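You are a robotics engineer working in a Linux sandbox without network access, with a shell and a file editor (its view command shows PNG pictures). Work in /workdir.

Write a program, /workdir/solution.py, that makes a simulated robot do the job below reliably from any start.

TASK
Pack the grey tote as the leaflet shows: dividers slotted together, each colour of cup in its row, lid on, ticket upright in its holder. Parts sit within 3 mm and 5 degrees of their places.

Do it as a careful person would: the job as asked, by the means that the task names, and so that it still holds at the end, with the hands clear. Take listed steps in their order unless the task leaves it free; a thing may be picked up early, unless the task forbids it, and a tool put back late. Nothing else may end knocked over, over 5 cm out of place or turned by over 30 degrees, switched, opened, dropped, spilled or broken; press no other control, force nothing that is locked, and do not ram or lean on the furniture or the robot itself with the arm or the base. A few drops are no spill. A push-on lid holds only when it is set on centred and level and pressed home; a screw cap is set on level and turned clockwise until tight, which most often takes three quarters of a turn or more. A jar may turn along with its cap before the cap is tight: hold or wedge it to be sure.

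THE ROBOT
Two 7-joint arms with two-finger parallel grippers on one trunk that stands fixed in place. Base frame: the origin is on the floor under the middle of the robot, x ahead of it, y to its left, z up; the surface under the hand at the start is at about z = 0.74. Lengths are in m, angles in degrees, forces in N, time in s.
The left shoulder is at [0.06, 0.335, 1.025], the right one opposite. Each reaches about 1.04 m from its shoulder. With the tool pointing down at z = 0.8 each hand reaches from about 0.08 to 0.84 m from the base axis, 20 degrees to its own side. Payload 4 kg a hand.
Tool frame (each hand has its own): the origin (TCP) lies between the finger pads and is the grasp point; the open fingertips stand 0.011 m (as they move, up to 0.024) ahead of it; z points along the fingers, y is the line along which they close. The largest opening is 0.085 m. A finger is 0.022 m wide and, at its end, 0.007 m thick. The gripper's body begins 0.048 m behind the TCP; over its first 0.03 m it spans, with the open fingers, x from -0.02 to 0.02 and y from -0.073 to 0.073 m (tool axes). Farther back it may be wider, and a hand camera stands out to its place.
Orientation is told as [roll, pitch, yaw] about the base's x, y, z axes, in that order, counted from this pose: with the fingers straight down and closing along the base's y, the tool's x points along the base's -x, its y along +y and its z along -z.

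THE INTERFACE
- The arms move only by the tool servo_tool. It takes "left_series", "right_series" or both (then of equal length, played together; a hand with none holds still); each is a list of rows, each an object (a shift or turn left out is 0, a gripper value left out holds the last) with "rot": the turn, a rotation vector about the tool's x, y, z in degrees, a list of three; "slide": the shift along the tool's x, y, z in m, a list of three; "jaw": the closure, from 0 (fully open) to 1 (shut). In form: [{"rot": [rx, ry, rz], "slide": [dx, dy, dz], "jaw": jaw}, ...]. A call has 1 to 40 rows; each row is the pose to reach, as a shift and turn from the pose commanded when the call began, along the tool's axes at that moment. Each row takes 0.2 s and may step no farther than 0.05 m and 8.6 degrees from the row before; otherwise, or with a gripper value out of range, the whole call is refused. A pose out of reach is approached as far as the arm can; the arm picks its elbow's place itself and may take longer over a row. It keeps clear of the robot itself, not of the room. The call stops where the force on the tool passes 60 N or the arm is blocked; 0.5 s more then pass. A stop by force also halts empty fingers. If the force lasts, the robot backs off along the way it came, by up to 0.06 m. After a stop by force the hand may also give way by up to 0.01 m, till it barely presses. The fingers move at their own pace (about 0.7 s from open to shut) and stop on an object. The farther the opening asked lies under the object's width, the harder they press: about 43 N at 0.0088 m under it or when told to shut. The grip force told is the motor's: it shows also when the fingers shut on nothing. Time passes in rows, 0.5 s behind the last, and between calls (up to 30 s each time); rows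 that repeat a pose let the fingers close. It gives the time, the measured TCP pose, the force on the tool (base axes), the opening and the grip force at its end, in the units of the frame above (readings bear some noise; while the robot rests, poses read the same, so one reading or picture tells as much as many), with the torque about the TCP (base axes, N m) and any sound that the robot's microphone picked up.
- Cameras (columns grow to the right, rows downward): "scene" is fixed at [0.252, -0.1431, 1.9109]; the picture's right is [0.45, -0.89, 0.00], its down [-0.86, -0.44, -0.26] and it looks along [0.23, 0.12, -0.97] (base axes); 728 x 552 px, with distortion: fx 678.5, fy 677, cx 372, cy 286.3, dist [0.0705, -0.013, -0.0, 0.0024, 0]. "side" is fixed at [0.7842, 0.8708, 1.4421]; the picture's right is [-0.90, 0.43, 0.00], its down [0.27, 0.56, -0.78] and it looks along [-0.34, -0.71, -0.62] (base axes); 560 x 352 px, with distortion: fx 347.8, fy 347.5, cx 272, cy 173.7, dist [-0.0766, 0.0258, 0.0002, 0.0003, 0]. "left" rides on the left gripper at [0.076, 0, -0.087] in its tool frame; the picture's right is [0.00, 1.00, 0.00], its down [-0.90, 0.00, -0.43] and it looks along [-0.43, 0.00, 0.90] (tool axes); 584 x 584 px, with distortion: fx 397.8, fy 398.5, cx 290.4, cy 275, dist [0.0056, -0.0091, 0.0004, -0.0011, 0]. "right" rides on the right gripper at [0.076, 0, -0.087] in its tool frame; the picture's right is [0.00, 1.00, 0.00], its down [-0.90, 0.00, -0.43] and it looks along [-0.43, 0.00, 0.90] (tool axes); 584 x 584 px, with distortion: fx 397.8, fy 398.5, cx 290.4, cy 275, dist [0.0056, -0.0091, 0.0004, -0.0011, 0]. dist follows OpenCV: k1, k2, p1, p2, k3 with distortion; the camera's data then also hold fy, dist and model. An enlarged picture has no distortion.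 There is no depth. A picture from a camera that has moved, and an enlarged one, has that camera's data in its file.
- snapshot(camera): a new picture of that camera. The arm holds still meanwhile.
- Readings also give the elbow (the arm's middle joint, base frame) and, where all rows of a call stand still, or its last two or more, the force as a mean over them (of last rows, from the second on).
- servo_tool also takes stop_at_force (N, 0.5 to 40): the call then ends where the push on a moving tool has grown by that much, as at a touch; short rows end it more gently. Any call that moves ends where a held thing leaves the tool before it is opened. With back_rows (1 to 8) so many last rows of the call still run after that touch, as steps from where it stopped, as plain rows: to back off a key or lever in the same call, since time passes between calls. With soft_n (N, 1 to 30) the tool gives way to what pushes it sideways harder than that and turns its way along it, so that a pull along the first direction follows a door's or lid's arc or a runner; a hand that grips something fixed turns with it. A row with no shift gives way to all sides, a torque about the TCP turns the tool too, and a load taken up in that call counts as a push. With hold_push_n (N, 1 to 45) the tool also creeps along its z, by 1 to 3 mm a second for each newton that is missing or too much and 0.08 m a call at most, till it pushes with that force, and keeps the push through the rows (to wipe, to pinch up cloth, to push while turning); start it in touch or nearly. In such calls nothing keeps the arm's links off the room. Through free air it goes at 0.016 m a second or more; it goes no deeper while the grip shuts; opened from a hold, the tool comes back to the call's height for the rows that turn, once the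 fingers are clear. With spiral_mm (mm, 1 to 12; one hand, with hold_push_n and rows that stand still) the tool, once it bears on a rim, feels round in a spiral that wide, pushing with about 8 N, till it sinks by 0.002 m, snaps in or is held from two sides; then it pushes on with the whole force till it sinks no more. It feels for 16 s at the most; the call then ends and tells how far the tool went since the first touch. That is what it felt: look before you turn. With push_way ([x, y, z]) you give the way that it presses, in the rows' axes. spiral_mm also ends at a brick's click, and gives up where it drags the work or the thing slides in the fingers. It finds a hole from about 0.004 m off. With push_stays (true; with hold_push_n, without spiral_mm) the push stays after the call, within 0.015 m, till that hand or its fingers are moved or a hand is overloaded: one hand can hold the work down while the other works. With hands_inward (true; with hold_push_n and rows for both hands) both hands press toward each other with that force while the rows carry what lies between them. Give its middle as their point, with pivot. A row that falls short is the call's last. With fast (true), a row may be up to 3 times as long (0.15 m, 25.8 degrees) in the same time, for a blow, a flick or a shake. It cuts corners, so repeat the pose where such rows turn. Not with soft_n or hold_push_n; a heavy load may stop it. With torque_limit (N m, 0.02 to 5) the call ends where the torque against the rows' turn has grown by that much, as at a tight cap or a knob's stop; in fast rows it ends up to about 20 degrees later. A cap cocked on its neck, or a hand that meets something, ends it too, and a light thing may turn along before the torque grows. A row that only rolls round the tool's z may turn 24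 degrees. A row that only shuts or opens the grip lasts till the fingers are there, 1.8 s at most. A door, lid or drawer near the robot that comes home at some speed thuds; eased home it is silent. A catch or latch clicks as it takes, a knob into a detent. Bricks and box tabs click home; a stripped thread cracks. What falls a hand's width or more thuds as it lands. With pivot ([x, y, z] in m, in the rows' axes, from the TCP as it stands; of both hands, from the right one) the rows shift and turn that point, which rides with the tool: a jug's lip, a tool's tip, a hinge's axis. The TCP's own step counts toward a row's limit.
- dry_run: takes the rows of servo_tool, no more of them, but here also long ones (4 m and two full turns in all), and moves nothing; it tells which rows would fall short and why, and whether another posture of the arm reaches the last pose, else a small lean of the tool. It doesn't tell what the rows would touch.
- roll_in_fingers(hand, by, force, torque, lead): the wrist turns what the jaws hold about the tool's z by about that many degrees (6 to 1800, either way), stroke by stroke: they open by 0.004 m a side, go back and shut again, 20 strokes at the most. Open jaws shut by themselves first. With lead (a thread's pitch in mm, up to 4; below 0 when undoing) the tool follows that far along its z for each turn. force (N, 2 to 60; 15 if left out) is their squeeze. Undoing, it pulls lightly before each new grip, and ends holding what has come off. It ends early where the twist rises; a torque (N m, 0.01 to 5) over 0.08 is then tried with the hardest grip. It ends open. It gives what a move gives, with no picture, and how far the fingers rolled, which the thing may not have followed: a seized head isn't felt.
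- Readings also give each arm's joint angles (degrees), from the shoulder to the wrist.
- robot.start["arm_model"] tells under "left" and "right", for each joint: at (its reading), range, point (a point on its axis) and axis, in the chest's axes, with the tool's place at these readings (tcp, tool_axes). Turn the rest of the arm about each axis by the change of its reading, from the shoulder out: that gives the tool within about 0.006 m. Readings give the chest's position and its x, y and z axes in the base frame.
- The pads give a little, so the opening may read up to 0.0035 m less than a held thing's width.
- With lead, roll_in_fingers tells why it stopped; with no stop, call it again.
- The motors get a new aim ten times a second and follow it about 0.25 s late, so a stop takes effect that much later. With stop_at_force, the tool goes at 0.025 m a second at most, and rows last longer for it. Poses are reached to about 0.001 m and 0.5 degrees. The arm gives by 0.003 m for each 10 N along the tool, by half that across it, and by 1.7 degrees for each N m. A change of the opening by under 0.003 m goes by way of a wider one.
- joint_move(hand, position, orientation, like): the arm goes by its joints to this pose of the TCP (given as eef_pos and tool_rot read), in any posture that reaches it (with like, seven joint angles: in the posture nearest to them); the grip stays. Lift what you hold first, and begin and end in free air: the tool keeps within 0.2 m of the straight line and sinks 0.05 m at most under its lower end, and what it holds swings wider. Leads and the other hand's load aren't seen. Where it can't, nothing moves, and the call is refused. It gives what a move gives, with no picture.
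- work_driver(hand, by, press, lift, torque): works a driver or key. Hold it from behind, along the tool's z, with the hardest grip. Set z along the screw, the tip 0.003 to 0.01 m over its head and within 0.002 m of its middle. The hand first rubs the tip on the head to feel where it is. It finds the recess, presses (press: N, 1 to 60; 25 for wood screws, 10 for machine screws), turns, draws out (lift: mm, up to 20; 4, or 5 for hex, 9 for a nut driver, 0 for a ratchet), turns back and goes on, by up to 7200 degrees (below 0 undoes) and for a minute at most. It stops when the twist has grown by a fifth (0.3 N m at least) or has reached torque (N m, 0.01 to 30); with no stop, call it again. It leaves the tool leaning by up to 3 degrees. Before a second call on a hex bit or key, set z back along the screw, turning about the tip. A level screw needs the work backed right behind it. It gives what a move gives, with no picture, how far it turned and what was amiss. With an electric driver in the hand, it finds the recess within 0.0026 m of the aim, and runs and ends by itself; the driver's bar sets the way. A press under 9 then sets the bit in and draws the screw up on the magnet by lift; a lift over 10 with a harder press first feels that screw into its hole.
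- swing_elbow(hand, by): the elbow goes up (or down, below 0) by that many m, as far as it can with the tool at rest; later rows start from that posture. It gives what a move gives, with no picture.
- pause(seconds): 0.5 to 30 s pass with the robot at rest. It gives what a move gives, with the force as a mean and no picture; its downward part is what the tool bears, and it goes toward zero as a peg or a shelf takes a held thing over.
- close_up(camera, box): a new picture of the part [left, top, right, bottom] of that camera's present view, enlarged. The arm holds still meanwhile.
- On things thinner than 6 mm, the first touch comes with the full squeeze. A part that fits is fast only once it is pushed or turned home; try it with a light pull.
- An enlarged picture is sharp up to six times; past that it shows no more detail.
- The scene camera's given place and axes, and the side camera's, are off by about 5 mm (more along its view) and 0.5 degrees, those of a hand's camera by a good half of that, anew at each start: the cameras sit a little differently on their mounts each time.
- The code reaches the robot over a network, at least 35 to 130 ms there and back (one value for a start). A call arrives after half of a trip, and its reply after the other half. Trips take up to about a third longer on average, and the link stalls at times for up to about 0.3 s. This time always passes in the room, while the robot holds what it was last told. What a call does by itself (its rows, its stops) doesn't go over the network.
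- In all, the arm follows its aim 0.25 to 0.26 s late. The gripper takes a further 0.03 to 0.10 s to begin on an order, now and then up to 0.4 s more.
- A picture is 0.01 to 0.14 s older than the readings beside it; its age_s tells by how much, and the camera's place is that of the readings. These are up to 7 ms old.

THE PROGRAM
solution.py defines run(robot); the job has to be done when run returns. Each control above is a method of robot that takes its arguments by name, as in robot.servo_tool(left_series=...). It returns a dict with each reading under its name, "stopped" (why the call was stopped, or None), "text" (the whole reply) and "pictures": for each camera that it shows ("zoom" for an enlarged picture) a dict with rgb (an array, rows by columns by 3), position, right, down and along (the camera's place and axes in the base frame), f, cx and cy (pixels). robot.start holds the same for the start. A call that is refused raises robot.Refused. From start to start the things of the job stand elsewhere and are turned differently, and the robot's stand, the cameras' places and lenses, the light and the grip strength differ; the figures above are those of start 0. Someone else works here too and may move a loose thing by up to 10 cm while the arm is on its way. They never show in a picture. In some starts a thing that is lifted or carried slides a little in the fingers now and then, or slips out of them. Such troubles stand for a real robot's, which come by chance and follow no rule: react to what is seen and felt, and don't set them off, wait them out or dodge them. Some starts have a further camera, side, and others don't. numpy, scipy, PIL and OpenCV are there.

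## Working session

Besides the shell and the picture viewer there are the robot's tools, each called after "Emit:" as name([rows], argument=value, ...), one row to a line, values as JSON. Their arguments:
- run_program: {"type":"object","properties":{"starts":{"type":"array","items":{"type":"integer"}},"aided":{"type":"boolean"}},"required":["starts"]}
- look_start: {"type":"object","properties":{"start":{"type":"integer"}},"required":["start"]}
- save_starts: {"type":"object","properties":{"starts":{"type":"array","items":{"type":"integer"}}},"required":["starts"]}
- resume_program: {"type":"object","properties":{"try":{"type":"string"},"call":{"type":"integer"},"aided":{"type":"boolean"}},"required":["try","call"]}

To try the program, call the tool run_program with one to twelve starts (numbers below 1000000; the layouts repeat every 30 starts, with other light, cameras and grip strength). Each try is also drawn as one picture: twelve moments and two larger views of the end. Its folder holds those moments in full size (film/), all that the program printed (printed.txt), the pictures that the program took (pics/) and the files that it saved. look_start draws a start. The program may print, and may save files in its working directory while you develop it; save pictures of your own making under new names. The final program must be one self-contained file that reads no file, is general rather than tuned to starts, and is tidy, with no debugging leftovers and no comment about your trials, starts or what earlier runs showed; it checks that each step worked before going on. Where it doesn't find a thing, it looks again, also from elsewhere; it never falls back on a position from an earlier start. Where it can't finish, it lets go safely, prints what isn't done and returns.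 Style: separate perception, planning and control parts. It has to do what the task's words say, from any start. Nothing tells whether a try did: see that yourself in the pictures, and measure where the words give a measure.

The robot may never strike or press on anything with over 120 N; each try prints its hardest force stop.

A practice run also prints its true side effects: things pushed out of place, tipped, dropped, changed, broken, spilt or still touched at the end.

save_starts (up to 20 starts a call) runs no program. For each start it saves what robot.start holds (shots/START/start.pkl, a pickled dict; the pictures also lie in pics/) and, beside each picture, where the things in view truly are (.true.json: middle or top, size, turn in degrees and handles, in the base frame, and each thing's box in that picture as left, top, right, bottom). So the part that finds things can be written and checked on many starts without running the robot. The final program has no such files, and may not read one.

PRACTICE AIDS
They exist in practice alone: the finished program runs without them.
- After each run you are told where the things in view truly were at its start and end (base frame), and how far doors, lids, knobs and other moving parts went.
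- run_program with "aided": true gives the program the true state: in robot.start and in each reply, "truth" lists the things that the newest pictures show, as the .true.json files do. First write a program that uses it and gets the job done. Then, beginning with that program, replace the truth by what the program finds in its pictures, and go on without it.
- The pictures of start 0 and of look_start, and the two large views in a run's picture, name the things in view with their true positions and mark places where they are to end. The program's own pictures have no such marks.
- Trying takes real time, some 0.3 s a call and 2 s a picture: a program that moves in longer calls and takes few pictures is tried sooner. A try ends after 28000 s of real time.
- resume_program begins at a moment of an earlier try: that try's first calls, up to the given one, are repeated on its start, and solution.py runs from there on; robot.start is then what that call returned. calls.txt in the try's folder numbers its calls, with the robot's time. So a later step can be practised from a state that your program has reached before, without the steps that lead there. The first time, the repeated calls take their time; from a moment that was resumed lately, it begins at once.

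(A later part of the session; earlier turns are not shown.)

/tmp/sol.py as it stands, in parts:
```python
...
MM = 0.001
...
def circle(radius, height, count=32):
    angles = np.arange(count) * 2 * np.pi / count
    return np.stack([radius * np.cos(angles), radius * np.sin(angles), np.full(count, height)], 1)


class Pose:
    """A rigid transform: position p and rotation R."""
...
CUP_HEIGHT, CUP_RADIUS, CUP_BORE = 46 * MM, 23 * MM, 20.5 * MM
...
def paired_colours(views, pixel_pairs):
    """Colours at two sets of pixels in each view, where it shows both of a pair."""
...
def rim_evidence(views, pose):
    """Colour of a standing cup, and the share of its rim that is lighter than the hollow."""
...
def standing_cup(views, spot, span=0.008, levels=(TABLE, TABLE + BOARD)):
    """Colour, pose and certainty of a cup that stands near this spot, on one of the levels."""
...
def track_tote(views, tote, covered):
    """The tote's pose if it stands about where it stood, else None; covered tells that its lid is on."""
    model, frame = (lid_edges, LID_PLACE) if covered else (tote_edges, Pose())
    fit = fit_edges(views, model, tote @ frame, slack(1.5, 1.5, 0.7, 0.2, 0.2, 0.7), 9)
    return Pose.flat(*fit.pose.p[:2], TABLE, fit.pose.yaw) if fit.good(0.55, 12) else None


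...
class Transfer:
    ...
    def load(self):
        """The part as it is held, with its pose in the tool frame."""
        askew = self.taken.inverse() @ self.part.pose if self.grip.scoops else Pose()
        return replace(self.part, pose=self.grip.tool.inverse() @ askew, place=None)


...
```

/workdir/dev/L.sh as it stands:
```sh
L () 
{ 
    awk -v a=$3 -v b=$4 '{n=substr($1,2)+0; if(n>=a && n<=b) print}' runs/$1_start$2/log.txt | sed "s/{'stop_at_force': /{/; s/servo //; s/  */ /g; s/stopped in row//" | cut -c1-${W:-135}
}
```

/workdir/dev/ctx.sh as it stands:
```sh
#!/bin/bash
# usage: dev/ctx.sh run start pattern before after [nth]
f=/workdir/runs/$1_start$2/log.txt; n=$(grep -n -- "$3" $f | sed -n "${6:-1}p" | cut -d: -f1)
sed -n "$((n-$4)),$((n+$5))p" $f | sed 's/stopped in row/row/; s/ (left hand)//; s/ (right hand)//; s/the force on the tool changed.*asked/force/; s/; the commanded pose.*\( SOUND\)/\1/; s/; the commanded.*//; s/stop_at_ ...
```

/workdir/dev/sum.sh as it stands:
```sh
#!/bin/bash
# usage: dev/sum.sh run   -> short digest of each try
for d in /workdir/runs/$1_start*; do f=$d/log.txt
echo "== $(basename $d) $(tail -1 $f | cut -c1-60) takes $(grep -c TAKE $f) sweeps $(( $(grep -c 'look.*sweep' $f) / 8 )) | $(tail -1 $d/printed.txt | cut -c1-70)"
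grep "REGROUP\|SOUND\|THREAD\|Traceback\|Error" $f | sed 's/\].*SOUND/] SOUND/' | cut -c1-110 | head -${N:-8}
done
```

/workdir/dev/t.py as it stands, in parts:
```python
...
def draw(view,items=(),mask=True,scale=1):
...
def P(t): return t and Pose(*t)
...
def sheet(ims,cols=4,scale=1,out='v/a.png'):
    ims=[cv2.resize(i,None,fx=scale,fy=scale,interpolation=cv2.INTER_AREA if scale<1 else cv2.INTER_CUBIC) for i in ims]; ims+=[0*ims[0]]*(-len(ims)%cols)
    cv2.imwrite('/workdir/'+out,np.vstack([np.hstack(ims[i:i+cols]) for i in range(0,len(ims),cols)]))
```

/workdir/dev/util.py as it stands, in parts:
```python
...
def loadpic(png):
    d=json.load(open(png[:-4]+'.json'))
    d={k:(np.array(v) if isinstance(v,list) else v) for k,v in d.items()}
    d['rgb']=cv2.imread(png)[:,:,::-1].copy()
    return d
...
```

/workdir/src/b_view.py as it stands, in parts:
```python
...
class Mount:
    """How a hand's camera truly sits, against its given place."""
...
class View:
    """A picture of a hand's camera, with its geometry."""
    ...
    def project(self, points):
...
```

Emit:
run_program(starts=[229,233,231,238,209,234,224,220,218,226,227,210])

```text
start 229: the program ran to its end; ended at 1669 s after 681 calls; force stops 0; side effects: none; picture: runs/031_start229/film.png
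truly, at the start (base frame, m): grey tote middle [0.653, 0.096, 0.769], turned -91.0 degrees; long divider middle [0.627, 0.423, 0.766], turned -86.0 degrees; long divider middle [0.653, 0.425, 0.766], turned -86.0 degrees; short divider middle [0.545, 0.455, 0.766], turned -86.0 degrees; short divider middle [0.571, 0.457, 0.766], turned -86.0 degrees; short divider middle [0.6, 0.422, 0.766], turned -86.0 degrees; white tasting cup middle [0.674, -0.431, 0.763], turned 141.0 degrees; white tasting cup middle [0.556, -0.242, 0.771], turned -169.0 degrees; white tasting cup middle [0.774, -0.409, 0.763], turned 175.0 degrees; white tasting cup middle [0.852, -0.16, 0.771], turned -59.0 degrees; green tasting cup middle [0.654, -0.248, 0.771], turned -87.0 degrees; green tasting cup middle [0.742, -0.315, 0.771], turned -113.0 degrees; green tasting cup middle [0.727, -0.082, 0.763], turned -33.0 degrees; green tasting cup middle [0.658, -0.347, 0.771], turned -6.0 degrees; blue tasting cup middle [1.003, -0.344, 0.763], turned 91.0 degrees; blue tasting cup middle [0.57, -0.072, 0.763], turned 87.0 degrees
truly, at the end (base frame, m): grey tote middle [0.658, 0.091, 0.769], turned -91.0 degrees; long divider middle [0.691, 0.09, 0.762], turned 89.0 degrees; long divider middle [0.633, 0.091, 0.762], turned 89.0 degrees; short divider middle [0.662, 0.09, 0.762], turned 179.0 degrees; short divider middle [0.663, 0.148, 0.762], turned 179.0 degrees; short divider middle [0.661, 0.032, 0.762], turned 179.0 degrees; white tasting cup middle [0.603, 0.062, 0.767], turned -39.0 degrees; white tasting cup middle [0.606, 0.121, 0.767], turned -33.0 degrees; white tasting cup middle [0.605, 0.18, 0.767], turned -119.0 degrees; white tasting cup middle [0.602, 0.004, 0.767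], turned -88.0 degrees; green tasting cup middle [0.662, 0.061, 0.767], turned -27.0 degrees; green tasting cup middle [0.661, 0.003, 0.767], turned -90.0 degrees; green tasting cup middle [0.664, 0.179, 0.767], turned -47.0 degrees; green tasting cup middle [0.663, 0.119, 0.767], turned 82.0 degrees; blue tasting cup middle [0.718, 0.002, 0.767], turned 36.0 degrees; blue tasting cup middle [0.72, 0.117, 0.767], turned 131.0 degrees
a short divider: the short divider slipped in the fingers
the lid: the lid slipped in the fingers
The tote is packed.

start 233: the program ran to its end; ended at 1732 s after 644 calls; force stops 0; side effects: none; picture: runs/031_start233/film.png
truly, at the start (base frame, m): grey tote middle [0.602, 0.136, 0.769], turned -1.0 degrees; long divider middle [0.461, 0.41, 0.766], turned -90.0 degrees; long divider middle [0.488, 0.41, 0.766], turned -90.0 degrees; short divider middle [0.382, 0.447, 0.766], turned -90.0 degrees; short divider middle [0.408, 0.448, 0.766], turned -90.0 degrees; short divider middle [0.435, 0.41, 0.766], turned -90.0 degrees; white tasting cup middle [0.378, -0.291, 0.763], turned 26.0 degrees; white tasting cup middle [0.711, -0.438, 0.763], turned -93.0 degrees; white tasting cup middle [0.702, -0.027, 0.763], turned 116.0 degrees; white tasting cup middle [0.713, -0.367, 0.771], turned 5.0 degrees; green tasting cup middle [0.61, -0.177, 0.771], turned -82.0 degrees; green tasting cup middle [0.454, -0.343, 0.771], turned 109.0 degrees; green tasting cup middle [0.459, -0.257, 0.771], turned 24.0 degrees; green tasting cup middle [0.55, -0.103, 0.763], turned -175.0 degrees; blue tasting cup middle [0.534, -0.312, 0.771], turned -97.0 degrees; blue tasting cup middle [0.435, -0.063, 0.763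], turned 0.0 degrees
truly, at the end (base frame, m): grey tote middle [0.6, 0.137, 0.769], turned -1.0 degrees; long divider middle [0.601, 0.17, 0.762], turned 179.0 degrees; long divider middle [0.6, 0.112, 0.762], turned 179.0 degrees; short divider middle [0.6, 0.141, 0.762], turned 89.0 degrees; short divider middle [0.542, 0.142, 0.762], turned 89.0 degrees; short divider middle [0.658, 0.14, 0.762], turned 89.0 degrees; white tasting cup middle [0.685, 0.082, 0.767], turned -79.0 degrees; white tasting cup middle [0.57, 0.081, 0.767], turned -34.0 degrees; white tasting cup middle [0.627, 0.083, 0.767], turned 66.0 degrees; white tasting cup middle [0.512, 0.085, 0.767], turned 71.0 degrees; green tasting cup middle [0.512, 0.142, 0.767], turned -37.0 degrees; green tasting cup middle [0.629, 0.141, 0.767], turned 121.0 degrees; green tasting cup middle [0.687, 0.139, 0.767], turned -18.0 degrees; green tasting cup middle [0.571, 0.142, 0.767], turned -63.0 degrees; blue tasting cup middle [0.515, 0.202, 0.767], turned 105.0 degrees; blue tasting cup middle [0.631, 0.198, 0.767], turned 161.0 degrees
a blue cup: the blue cup is no longer where it was
The tote is packed.

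start 231: the program ran to its end; ended at 1931 s after 697 calls; force stops 0; side effects: none; picture: runs/031_start231/film.png
truly, at the start (base frame, m): grey tote middle [0.541, -0.006, 0.769], turned -134.0 degrees; long divider middle [0.519, 0.325, 0.766], turned -86.0 degrees; long divider middle [0.546, 0.327, 0.766], turned -86.0 degrees; short divider middle [0.437, 0.356, 0.766], turned -86.0 degrees; short divider middle [0.464, 0.358, 0.766], turned -86.0 degrees; short divider middle [0.493, 0.323, 0.766], turned -86.0 degrees; white tasting cup middle [0.424, -0.301, 0.763], turned -125.0 degrees; white tasting cup middle [0.516, -0.463, 0.763], turned 137.0 degrees; white tasting cup middle [0.908, -0.365, 0.763], turned 126.0 degrees; white tasting cup middle [0.628, -0.369, 0.771], turned -117.0 degrees; green tasting cup middle [0.472, -0.194, 0.771], turned -1.0 degrees; green tasting cup middle [0.642, -0.282, 0.771], turned -171.0 degrees; green tasting cup middle [0.64, -0.473, 0.763], turned 15.0 degrees; green tasting cup middle [0.508, -0.259, 0.771], turned -179.0 degrees; blue tasting cup middle [0.43, -0.414, 0.763], turned -15.0 degrees; blue tasting cup middle [0.737, -0.221, 0.771], turned 107.0 degrees
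truly, at the end (base frame, m): grey tote middle [0.538, -0.011, 0.769], turned -134.0 degrees; long divider middle [0.52, 0.007, 0.762], turned 46.0 degrees; long divider middle [0.561, -0.033, 0.762], turned 46.0 degrees; short divider middle [0.541, -0.013, 0.762], turned -44.0 degrees; short divider middle [0.582, 0.029, 0.762], turned -44.0 degrees; short divider middle [0.5, -0.055, 0.762], turned -44.0 degrees; white tasting cup middle [0.519, 0.049, 0.767], turned -145.0 degrees; white tasting cup middle [0.478, 0.008, 0.767], turned 109.0 degrees; white tasting cup middle [0.439, -0.035, 0.767], turned 14.0 degrees; white tasting cup middle [0.56, 0.089, 0.767], turned 40.0 degrees; green tasting cup middle [0.479, -0.075, 0.767], turned 20.0 degrees; green tasting cup middle [0.6, 0.048, 0.767], turned -54.0 degrees; green tasting cup middle [0.521, -0.035, 0.767], turned 151.0 degrees; green tasting cup middle [0.561, 0.008, 0.767], turned -65.0 degrees; blue tasting cup middle [0.562, -0.075, 0.767], turned 143.0 degrees; blue tasting cup middle [0.602, -0.033, 0.767], turned 131.0 degrees
a short divider: the short divider is no longer where it was
a white cup: the white cup is not in its place
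a white cup: no white cup is in sight
a white cup: no white cup is in sight
a white cup: no white cup is in sight
a white cup: no white cup is in sight
a white cup: no white cup is in sight
a white cup: no white cup is in sight
a white cup: no white cup is in sight
Not done: a white cup, the check of the cups, the lid, the ticket

start 238: the program did not end by itself; ended at 106 s after 55 calls; force stops 0; side effects: none; picture: runs/031_start238/film.png
truly, at the start (base frame, m): grey tote middle [0.594, 0.033, 0.769], turned -89.0 degrees; long divider middle [0.466, 0.357, 0.766], turned -91.0 degrees; long divider middle [0.492, 0.357, 0.766], turned -91.0 degrees; short divider middle [0.387, 0.397, 0.766], turned -91.0 degrees; short divider middle [0.414, 0.396, 0.766], turned -91.0 degrees; short divider middle [0.439, 0.358, 0.766], turned -91.0 degrees; white tasting cup middle [0.662, -0.145, 0.763], turned -166.0 degrees; white tasting cup middle [0.649, -0.49, 0.763], turned -8.0 degrees; white tasting cup middle [0.493, -0.137, 0.763], turned -153.0 degrees; white tasting cup middle [0.579, -0.399, 0.771], turned -150.0 degrees; green tasting cup middle [0.77, -0.278, 0.763], turned 87.0 degrees; green tasting cup middle [0.558, -0.317, 0.771], turned -7.0 degrees; green tasting cup middle [0.53, -0.481, 0.763], turned 174.0 degrees; green tasting cup middle [0.446, -0.318, 0.771], turned -124.0 degrees; blue tasting cup middle [0.436, -0.42, 0.771], turned -22.0 degrees; blue tasting cup middle [0.422, 0.017, 0.763], turned -20.0 degrees
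truly, at the end (base frame, m): grey tote middle [0.594, 0.033, 0.769], turned -89.0 degrees; long divider middle [0.466, 0.357, 0.766], turned -91.0 degrees; long divider middle [0.492, 0.357, 0.766], turned -91.0 degrees; short divider middle [0.387, 0.397, 0.766], turned -91.0 degrees; short divider middle [0.414, 0.396, 0.766], turned -91.0 degrees; short divider middle [0.439, 0.358, 0.766], turned -91.0 degrees; white tasting cup middle [0.662, -0.145, 0.763], turned -166.0 degrees; white tasting cup middle [0.649, -0.49, 0.763], turned -8.0 degrees; white tasting cup middle [0.493, -0.137, 0.763], turned -153.0 degrees; white tasting cup middle [0.579, -0.399, 0.771], turned -150.0 degrees; green tasting cup middle [0.77, -0.278, 0.763], turned 87.0 degrees; green tasting cup middle [0.558, -0.317, 0.771], turned -7.0 degrees; green tasting cup middle [0.53, -0.481, 0.763], turned 174.0 degrees; green tasting cup middle [0.446, -0.318, 0.771], turned -124.0 degrees; blue tasting cup middle [0.436, -0.42, 0.771], turned -22.0 degrees; blue tasting cup middle [0.422, 0.017, 0.763], turned -20.0 degrees

start 209: the program ran to its end; ended at 1556 s after 605 calls; force stops 0; side effects: none; picture: runs/031_start209/film.png
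truly, at the start (base frame, m): grey tote middle [0.647, 0.129, 0.769], turned 2.0 degrees; long divider middle [0.53, 0.516, 0.766], turned -92.0 degrees; long divider middle [0.557, 0.515, 0.766], turned -92.0 degrees; short divider middle [0.452, 0.556, 0.766], turned -92.0 degrees; short divider middle [0.479, 0.555, 0.766], turned -92.0 degrees; short divider middle [0.504, 0.517, 0.766], turned -92.0 degrees; white tasting cup middle [0.552, -0.142, 0.771], turned -11.0 degrees; white tasting cup middle [0.51, -0.018, 0.763], turned -119.0 degrees; white tasting cup middle [0.453, -0.328, 0.771], turned 125.0 degrees; white tasting cup middle [0.729, -0.151, 0.771], turned 13.0 degrees; green tasting cup middle [0.595, -0.042, 0.763], turned -55.0 degrees; green tasting cup middle [0.921, -0.278, 0.763], turned -53.0 degrees; green tasting cup middle [0.824, -0.308, 0.763], turned 139.0 degrees; green tasting cup middle [0.419, -0.102, 0.763], turned -117.0 degrees; blue tasting cup middle [0.418, -0.238, 0.763], turned -166.0 degrees; blue tasting cup middle [0.474, 0.118, 0.763], turned -178.0 degrees
truly, at the end (base frame, m): grey tote middle [0.645, 0.131, 0.769], turned 1.0 degrees; long divider middle [0.644, 0.164, 0.762], turned -179.0 degrees; long divider middle [0.646, 0.106, 0.762], turned -178.0 degrees; short divider middle [0.645, 0.135, 0.762], turned 91.0 degrees; short divider middle [0.587, 0.133, 0.762], turned 91.0 degrees; short divider middle [0.703, 0.136, 0.762], turned 91.0 degrees; white tasting cup middle [0.559, 0.074, 0.767], turned 59.0 degrees; white tasting cup middle [0.676, 0.078, 0.767], turned -93.0 degrees; white tasting cup middle [0.734, 0.08, 0.767], turned 30.0 degrees; white tasting cup middle [0.617, 0.077,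 0.767], turned 16.0 degrees; green tasting cup middle [0.558, 0.133, 0.767], turned -9.0 degrees; green tasting cup middle [0.731, 0.137, 0.767], turned 85.0 degrees; green tasting cup middle [0.674, 0.137, 0.767], turned -157.0 degrees; green tasting cup middle [0.616, 0.135, 0.767], turned -71.0 degrees; blue tasting cup middle [0.73, 0.195, 0.767], turned -74.0 degrees; blue tasting cup middle [0.556, 0.191, 0.767], turned 93.0 degrees
The tote is packed.

start 234: the program ran to its end; ended at 1417 s after 555 calls; force stops 0; side effects: none; picture: runs/031_start234/film.png
truly, at the start (base frame, m): grey tote middle [0.598, -0.036, 0.769], turned 4.0 degrees; long divider middle [0.48, 0.252, 0.766], turned -88.0 degrees; long divider middle [0.506, 0.253, 0.766], turned -88.0 degrees; short divider middle [0.399, 0.287, 0.766], turned -88.0 degrees; short divider middle [0.425, 0.287, 0.766], turned -88.0 degrees; short divider middle [0.453, 0.251, 0.766], turned -88.0 degrees; white tasting cup middle [0.642, -0.57, 0.763], turned -115.0 degrees; white tasting cup middle [0.68, -0.234, 0.763], turned -56.0 degrees; white tasting cup middle [0.399, -0.108, 0.763], turned 95.0 degrees; white tasting cup middle [0.86, -0.349, 0.763], turned -28.0 degrees; green tasting cup middle [0.511, -0.324, 0.771], turned 135.0 degrees; green tasting cup middle [0.526, -0.456, 0.771], turned 157.0 degrees; green tasting cup middle [0.588, -0.35, 0.771], turned -113.0 degrees; green tasting cup middle [0.737, -0.551, 0.763], turned 113.0 degrees; blue tasting cup middle [0.52, -0.549, 0.763], turned -130.0 degrees; blue tasting cup middle [0.401, -0.451, 0.771], turned -171.0 degrees
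truly, at the end (base frame, m): grey tote middle [0.598, -0.036, 0.769], turned 4.0 degrees; long divider middle [0.596, -0.004, 0.762], turned 4.0 degrees; long divider middle [0.6, -0.062, 0.762], turned 4.0 degrees; short divider middle [0.598, -0.033, 0.762], turned -86.0 degrees; short divider middle [0.54, -0.037, 0.762], turned -86.0 degrees; short divider middle [0.656, -0.029, 0.762], turned -86.0 degrees; white tasting cup middle [0.632, -0.089, 0.767], turned -67.0 degrees; white tasting cup middle [0.515, -0.097, 0.767], turned 17.0 degrees; white tasting cup middle [0.573, -0.094, 0.767], turned 167.0 degrees; white tasting cup middle [0.69, -0.084, 0.767], turned -71.0 degrees; green tasting cup middle [0.627, -0.031, 0.767], turned -63.0 degrees; green tasting cup middle [0.511, -0.039, 0.767], turned -132.0 degrees; green tasting cup middle [0.568, -0.035, 0.767], turned -61.0 degrees; green tasting cup middle [0.684, -0.027, 0.767], turned 164.0 degrees; blue tasting cup middle [0.505, 0.018, 0.767], turned -12.0 degrees; blue tasting cup middle [0.622, 0.028, 0.767], turned 171.0 degrees
a green cup: the green cup is no longer where it was
The tote is packed.

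start 224: the program ran to its end; ended at 1534 s after 626 calls; force stops 0; side effects: none; picture: runs/031_start224/film.png
truly, at the start (base frame, m): grey tote middle [0.657, -0.055, 0.769], turned -72.0 degrees; long divider middle [0.569, 0.258, 0.766], turned -90.0 degrees; long divider middle [0.595, 0.258, 0.766], turned -90.0 degrees; short divider middle [0.489, 0.296, 0.766], turned -90.0 degrees; short divider middle [0.516, 0.295, 0.766], turned -90.0 degrees; short divider middle [0.542, 0.258, 0.766], turned -90.0 degrees; white tasting cup middle [0.59, -0.327, 0.771], turned 89.0 degrees; white tasting cup middle [0.584, -0.239, 0.763], turned 105.0 degrees; white tasting cup middle [0.678, -0.597, 0.763], turned -173.0 degrees; white tasting cup middle [0.875, -0.481, 0.761], turned -80.0 degrees; green tasting cup middle [0.49, -0.096, 0.763], turned 83.0 degrees; green tasting cup middle [0.757, -0.251, 0.763], turned -14.0 degrees; green tasting cup middle [0.68, -0.3, 0.771], turned 156.0 degrees; green tasting cup middle [0.495, -0.253, 0.763], turned 60.0 degrees; blue tasting cup middle [0.615, -0.482, 0.771], turned -20.0 degrees; blue tasting cup middle [0.603, -0.57, 0.763], turned 81.0 degrees
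truly, at the end (base frame, m): grey tote middle [0.66, -0.058, 0.769], turned -72.0 degrees; long divider middle [0.691, -0.048, 0.762], turned -72.0 degrees; long divider middle [0.636, -0.066, 0.762], turned -72.0 degrees; short divider middle [0.664, -0.057, 0.762], turned 18.0 degrees; short divider middle [0.646, -0.002, 0.762], turned 18.0 degrees; short divider middle [0.682, -0.112, 0.762], turned -162.0 degrees; white tasting cup middle [0.599, -0.047, 0.767], turned 175.0 degrees; white tasting cup middle [0.581, 0.007, 0.767], turned 146.0 degrees; white tasting cup middle [0.617, -0.103, 0.767], turned 92.0 degrees; white tasting cup middle [0.636, -0.157, 0.767], turned -118.0 degrees; green tasting cup middle [0.655, -0.029, 0.767], turned -123.0 degrees; green tasting cup middle [0.691, -0.14, 0.767], turned -17.0 degrees; green tasting cup middle [0.636, 0.025, 0.767], turned -29.0 degrees; green tasting cup middle [0.673, -0.084, 0.767], turned -125.0 degrees; blue tasting cup middle [0.71, -0.011, 0.767], turned 82.0 degrees; blue tasting cup middle [0.728, -0.066, 0.767], turned 120.0 degrees
The tote is packed.

start 220: the program ran to its end; ended at 1519 s after 606 calls; force stops 0; side effects: none; picture: runs/031_start220/film.png
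truly, at the start (base frame, m): grey tote middle [0.494, -0.051, 0.769], turned 78.0 degrees; long divider middle [0.469, 0.265, 0.766], turned -86.0 degrees; long divider middle [0.496, 0.267, 0.766], turned -86.0 degrees; short divider middle [0.387, 0.296, 0.766], turned -86.0 degrees; short divider middle [0.414, 0.298, 0.766], turned -86.0 degrees; short divider middle [0.443, 0.263, 0.766], turned -86.0 degrees; white tasting cup middle [0.433, -0.307, 0.771], turned -13.0 degrees; white tasting cup middle [0.778, -0.405, 0.761], turned -89.0 degrees; white tasting cup middle [0.7, -0.326, 0.771], turned 103.0 degrees; white tasting cup middle [0.589, -0.409, 0.771], turned 110.0 degrees; green tasting cup middle [0.686, -0.244, 0.771], turned -131.0 degrees; green tasting cup middle [0.526, -0.291, 0.771], turned 162.0 degrees; green tasting cup middle [0.768, -0.529, 0.763], turned 111.0 degrees; green tasting cup middle [0.653, -0.053, 0.763], turned 173.0 degrees; blue tasting cup middle [0.44, -0.469, 0.771], turned -90.0 degrees; blue tasting cup middle [0.369, -0.329, 0.763], turned 91.0 degrees
truly, at the end (base frame, m): grey tote middle [0.493, -0.051, 0.769], turned 79.0 degrees; long divider middle [0.461, -0.045, 0.762], turned -101.0 degrees; long divider middle [0.518, -0.056, 0.762], turned -101.0 degrees; short divider middle [0.489, -0.05, 0.762], turned -11.0 degrees; short divider middle [0.478, -0.107, 0.762], turned -11.0 degrees; short divider middle [0.5, 0.007, 0.762], turned -11.0 degrees; white tasting cup middle [0.553, -0.033, 0.767], turned 177.0 degrees; white tasting cup middle [0.562, 0.025, 0.767], turned -160.0 degrees; white tasting cup middle [0.54, -0.091, 0.767], turned 141.0 degrees; white tasting cup middle [0.53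, -0.146, 0.767], turned 122.0 degrees; green tasting cup middle [0.471, -0.135, 0.767], turned -30.0 degrees; green tasting cup middle [0.494, -0.022, 0.767], turned -165.0 degrees; green tasting cup middle [0.506, 0.036, 0.767], turned -176.0 degrees; green tasting cup middle [0.484, -0.079, 0.767], turned -153.0 degrees; blue tasting cup middle [0.437, -0.01, 0.767], turned -60.0 degrees; blue tasting cup middle [0.427, -0.067, 0.767], turned 58.0 degrees
a green cup: the green cup is no longer where it was
The tote is packed.

start 218: the program ran to its end; ended at 1904 s after 792 calls; force stops 0; side effects: none; picture: runs/031_start218/film.png
truly, at the start (base frame, m): grey tote middle [0.531, 0.003, 0.769], turned -146.0 degrees; long divider middle [0.424, 0.315, 0.766], turned -87.0 degrees; long divider middle [0.451, 0.317, 0.766], turned -87.0 degrees; short divider middle [0.343, 0.348, 0.766], turned -87.0 degrees; short divider middle [0.369, 0.35, 0.766], turned -87.0 degrees; short divider middle [0.398, 0.314, 0.766], turned -87.0 degrees; white tasting cup middle [0.554, -0.185, 0.771], turned 146.0 degrees; white tasting cup middle [0.75, -0.288, 0.763], turned 88.0 degrees; white tasting cup middle [0.34, -0.003, 0.763], turned 96.0 degrees; white tasting cup middle [0.502, -0.358, 0.771], turned -86.0 degrees; green tasting cup middle [0.35, -0.218, 0.771], turned 24.0 degrees; green tasting cup middle [0.568, -0.317, 0.771], turned 16.0 degrees; green tasting cup middle [0.746, -0.379, 0.763], turned 110.0 degrees; green tasting cup middle [0.466, -0.228, 0.771], turned -99.0 degrees; blue tasting cup middle [0.359, -0.397, 0.771], turned -57.0 degrees; blue tasting cup middle [0.306, -0.298, 0.761], turned 74.0 degrees
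truly, at the end (base frame, m): grey tote middle [0.529, 0.004, 0.769], turned -146.0 degrees; long divider middle [0.547, -0.023, 0.762], turned 34.0 degrees; long divider middle [0.515, 0.026, 0.762], turned 34.0 degrees; short divider middle [0.532, 0.001, 0.762], turned 124.0 degrees; short divider middle [0.579, 0.034, 0.762], turned -56.0 degrees; short divider middle [0.483, -0.031, 0.762], turned -56.0 degrees; white tasting cup middle [0.571, 0.099, 0.767], turned -92.0 degrees; white tasting cup middle [0.474, 0.035, 0.767], turned 149.0 degrees; white tasting cup middle [0.427, 0.002, 0.767], turned 154.0 degrees; white tasting cup middle [0.523, 0.066, 0.767], turned -53.0 degrees; green tasting cup middle [0.458, -0.047, 0.767], turned 33.0 degrees; green tasting cup middle [0.554, 0.017, 0.767], turned 49.0 degrees; green tasting cup middle [0.603, 0.049, 0.767], turned -148.0 degrees; green tasting cup middle [0.507, -0.015, 0.767], turned 3.0 degrees; blue tasting cup middle [0.539, -0.062, 0.767], turned 68.0 degrees; blue tasting cup middle [0.491, -0.095, 0.767], turned 28.0 degrees
a short divider: the left arm did not get there: it fell short
a blue cup: no arm can bring a blue cup to its place
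The tote is packed.

start 226: the program ran to its end; ended at 2241 s after 861 calls; force stops 0; side effects: none; picture: runs/031_start226/film.png
truly, at the start (base frame, m): grey tote middle [0.561, 0.095, 0.769], turned -153.0 degrees; long divider middle [0.483, 0.411, 0.766], turned -90.0 degrees; long divider middle [0.51, 0.412, 0.766], turned -90.0 degrees; short divider middle [0.404, 0.449, 0.766], turned -90.0 degrees; short divider middle [0.43, 0.449, 0.766], turned -90.0 degrees; short divider middle [0.457, 0.411, 0.766], turned -90.0 degrees; white tasting cup middle [0.61, -0.102, 0.763], turned 12.0 degrees; white tasting cup middle [0.608, -0.209, 0.771], turned -64.0 degrees; white tasting cup middle [0.418, -0.324, 0.771], turned 85.0 degrees; white tasting cup middle [0.647, -0.327, 0.771], turned -29.0 degrees; green tasting cup middle [0.544, -0.352, 0.771], turned -105.0 degrees; green tasting cup middle [0.781, -0.19, 0.763], turned -44.0 degrees; green tasting cup middle [0.795, -0.332, 0.763], turned -72.0 degrees; green tasting cup middle [0.558, -0.431, 0.763], turned -58.0 degrees; blue tasting cup middle [0.432, -0.436, 0.761], turned 19.0 degrees; blue tasting cup middle [0.511, -0.087, 0.763], turned -12.0 degrees
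truly, at the end (base frame, m): grey tote middle [0.564, 0.094, 0.769], turned -153.0 degrees; long divider middle [0.578, 0.065, 0.762], turned -153.0 degrees; long divider middle [0.552, 0.117, 0.762], turned 27.0 degrees; short divider middle [0.565, 0.09, 0.762], turned 117.0 degrees; short divider middle [0.617, 0.117, 0.762], turned 117.0 degrees; short divider middle [0.513, 0.065, 0.762], turned 117.0 degrees; white tasting cup middle [0.617, 0.183, 0.767], turned 171.0 degrees; white tasting cup middle [0.462, 0.104, 0.767], turned 132.0 degrees; green tasting cup middle [0.486, 0.051, 0.767], turned 86.0 degrees; green tasting cup middle [0.644, 0.129, 0.767], turned -3.0 degrees; green tasting cup middle [0.538, 0.077, 0.767], turned 59.0 degrees; blue tasting cup middle [0.513, 0.0, 0.767], turned 78.0 degrees; blue tasting cup middle [0.565, 0.026, 0.767], turned -8.0 degrees; blue tasting cup middle [0.618, 0.052, 0.767], turned 166.0 degrees; blue tasting cup middle [0.67, 0.078, 0.767], turned -170.0 degrees; tote lid middle [0.566, 0.091, 0.807], turned -154.0 degrees
a long divider: the long divider is not in the fingers
a long divider: the right arm has no clear way
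while recovering: the right arm has no clear way
a long divider: the fingers missed the long divider
a long divider: the long divider is no longer where it was
a blue cup: the fingers missed the blue cup
a blue cup: the blue cup is no longer where it was
the ticket: the ticket slipped in the fingers
The tote is packed.

start 227: the program ran to its end; ended at 1601 s after 600 calls; force stops 0; side effects: none; picture: runs/031_start227/film.png
truly, at the start (base frame, m): grey tote middle [0.573, 0.054, 0.769], turned 62.0 degrees; long divider middle [0.492, 0.406, 0.766], turned -89.0 degrees; long divider middle [0.518, 0.407, 0.766], turned -89.0 degrees; short divider middle [0.412, 0.443, 0.766], turned -89.0 degrees; short divider middle [0.438, 0.443, 0.766], turned -89.0 degrees; short divider middle [0.465, 0.406, 0.766], turned -89.0 degrees; white tasting cup middle [0.409, -0.308, 0.771], turned 159.0 degrees; white tasting cup middle [0.587, -0.447, 0.763], turned -24.0 degrees; white tasting cup middle [0.613, -0.238, 0.771], turned 165.0 degrees; white tasting cup middle [0.663, -0.496, 0.763], turned -7.0 degrees; green tasting cup middle [0.356, -0.23, 0.761], turned 88.0 degrees; green tasting cup middle [0.514, -0.323, 0.771], turned -99.0 degrees; green tasting cup middle [0.845, -0.278, 0.763], turned 101.0 degrees; green tasting cup middle [0.598, -0.334, 0.771], turned -24.0 degrees; blue tasting cup middle [0.437, -0.384, 0.771], turned -90.0 degrees; blue tasting cup middle [0.43, -0.474, 0.763], turned 115.0 degrees
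truly, at the end (base frame, m): grey tote middle [0.575, 0.058, 0.769], turned 62.0 degrees; long divider middle [0.546, 0.073, 0.762], turned 63.0 degrees; long divider middle [0.598, 0.046, 0.762], turned 62.0 degrees; short divider middle [0.572, 0.06, 0.762], turned 152.0 degrees; short divider middle [0.545, 0.008, 0.762], turned 152.0 degrees; short divider middle [0.599, 0.111, 0.762], turned 152.0 degrees; white tasting cup middle [0.609, 0.007, 0.767], turned -71.0 degrees; white tasting cup middle [0.636, 0.059, 0.767], turned 11.0 degrees; white tasting cup middle [0.583, -0.044, 0.767], turned -178.0 degrees; white tasting cup middle [0.665, 0.111, 0.767], turned 78.0 degrees; green tasting cup middle [0.613, 0.138, 0.767], turned -27.0 degrees; green tasting cup middle [0.558, 0.035, 0.767], turned -81.0 degrees; green tasting cup middle [0.585, 0.085, 0.767], turned -4.0 degrees; green tasting cup middle [0.531, -0.018, 0.767], turned 102.0 degrees; blue tasting cup middle [0.561, 0.165, 0.767], turned -49.0 degrees; blue tasting cup middle [0.481, 0.009, 0.767], turned -161.0 degrees
a blue cup: the fingers missed the blue cup
a blue cup: the blue cup is no longer where it was
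The tote is packed.

start 210: the program ran to its end; ended at 1648 s after 554 calls; force stops 0; side effects: none; picture: runs/031_start210/film.png
truly, at the start (base frame, m): grey tote middle [0.485, 0.059, 0.769], turned 96.0 degrees; long divider middle [0.467, 0.365, 0.766], turned -90.0 degrees; long divider middle [0.493, 0.365, 0.766], turned -90.0 degrees; short divider middle [0.388, 0.403, 0.766], turned -90.0 degrees; short divider middle [0.414, 0.403, 0.766], turned -90.0 degrees; short divider middle [0.44, 0.365, 0.766], turned -90.0 degrees; white tasting cup middle [0.552, -0.121, 0.763], turned -129.0 degrees; white tasting cup middle [0.507, -0.217, 0.771], turned 5.0 degrees; white tasting cup middle [0.575, -0.385, 0.771], turned 126.0 degrees; white tasting cup middle [0.856, -0.349, 0.763], turned 29.0 degrees; green tasting cup middle [0.369, -0.372, 0.763], turned -11.0 degrees; green tasting cup middle [0.404, -0.179, 0.771], turned -128.0 degrees; green tasting cup middle [0.697, -0.125, 0.763], turned -164.0 degrees; green tasting cup middle [0.499, -0.386, 0.771], turned 173.0 degrees; blue tasting cup middle [0.577, -0.218, 0.771], turned 44.0 degrees; blue tasting cup middle [0.66, -0.495, 0.763], turned -99.0 degrees
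truly, at the end (base frame, m): grey tote middle [0.476, 0.062, 0.769], turned 96.0 degrees; long divider middle [0.502, 0.065, 0.762], turned 96.0 degrees; long divider middle [0.445, 0.059, 0.762], turned 96.0 degrees; short divider middle [0.473, 0.062, 0.776], turned -174.0 degrees; short divider middle [0.413, 0.403, 0.766], turned -90.0 degrees; short divider middle [0.438, 0.364, 0.766], turned -91.0 degrees; white tasting cup middle [0.552, -0.121, 0.763], turned -129.0 degrees; white tasting cup middle [0.507, -0.217, 0.771], turned 5.0 degrees; white tasting cup middle [0.575, -0.385, 0.771], turned 126.0 degrees; white tasting cup middle [0.856, -0.349, 0.763], turned 29.0 degrees; green tasting cup middle [0.369, -0.372, 0.763], turned -11.0 degrees; green tasting cup middle [0.404, -0.179, 0.771], turned -128.0 degrees; green tasting cup middle [0.697, -0.125, 0.763], turned -164.0 degrees; green tasting cup middle [0.499, -0.386, 0.771], turned 173.0 degrees; blue tasting cup middle [0.577, -0.218, 0.771], turned 44.0 degrees; blue tasting cup middle [0.66, -0.495, 0.763], turned -99.0 degrees
a long divider: the long divider is not in the fingers
a long divider: the fingers missed the long divider
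while recovering: the long divider is not in the fingers
a short divider: the short divider is not in its place
a short divider: the short divider is not in its place
a short divider: the short divider is not in its place
a short divider: the short divider is not in its place
a short divider: the short divider is not in its place
a short divider: the short divider is not in its place
a short divider: the short divider is not in its place
a short divider: the short divider is not in its place
Not done: a short divider, a short divider, a short divider, a blue cup, a blue cup, a blue cup, a blue cup, a green cup, a green cup, a green cup, a green cup, a white cup, a white cup, a white cup, a white cup, the check of the cups, the lid, the ticket
```

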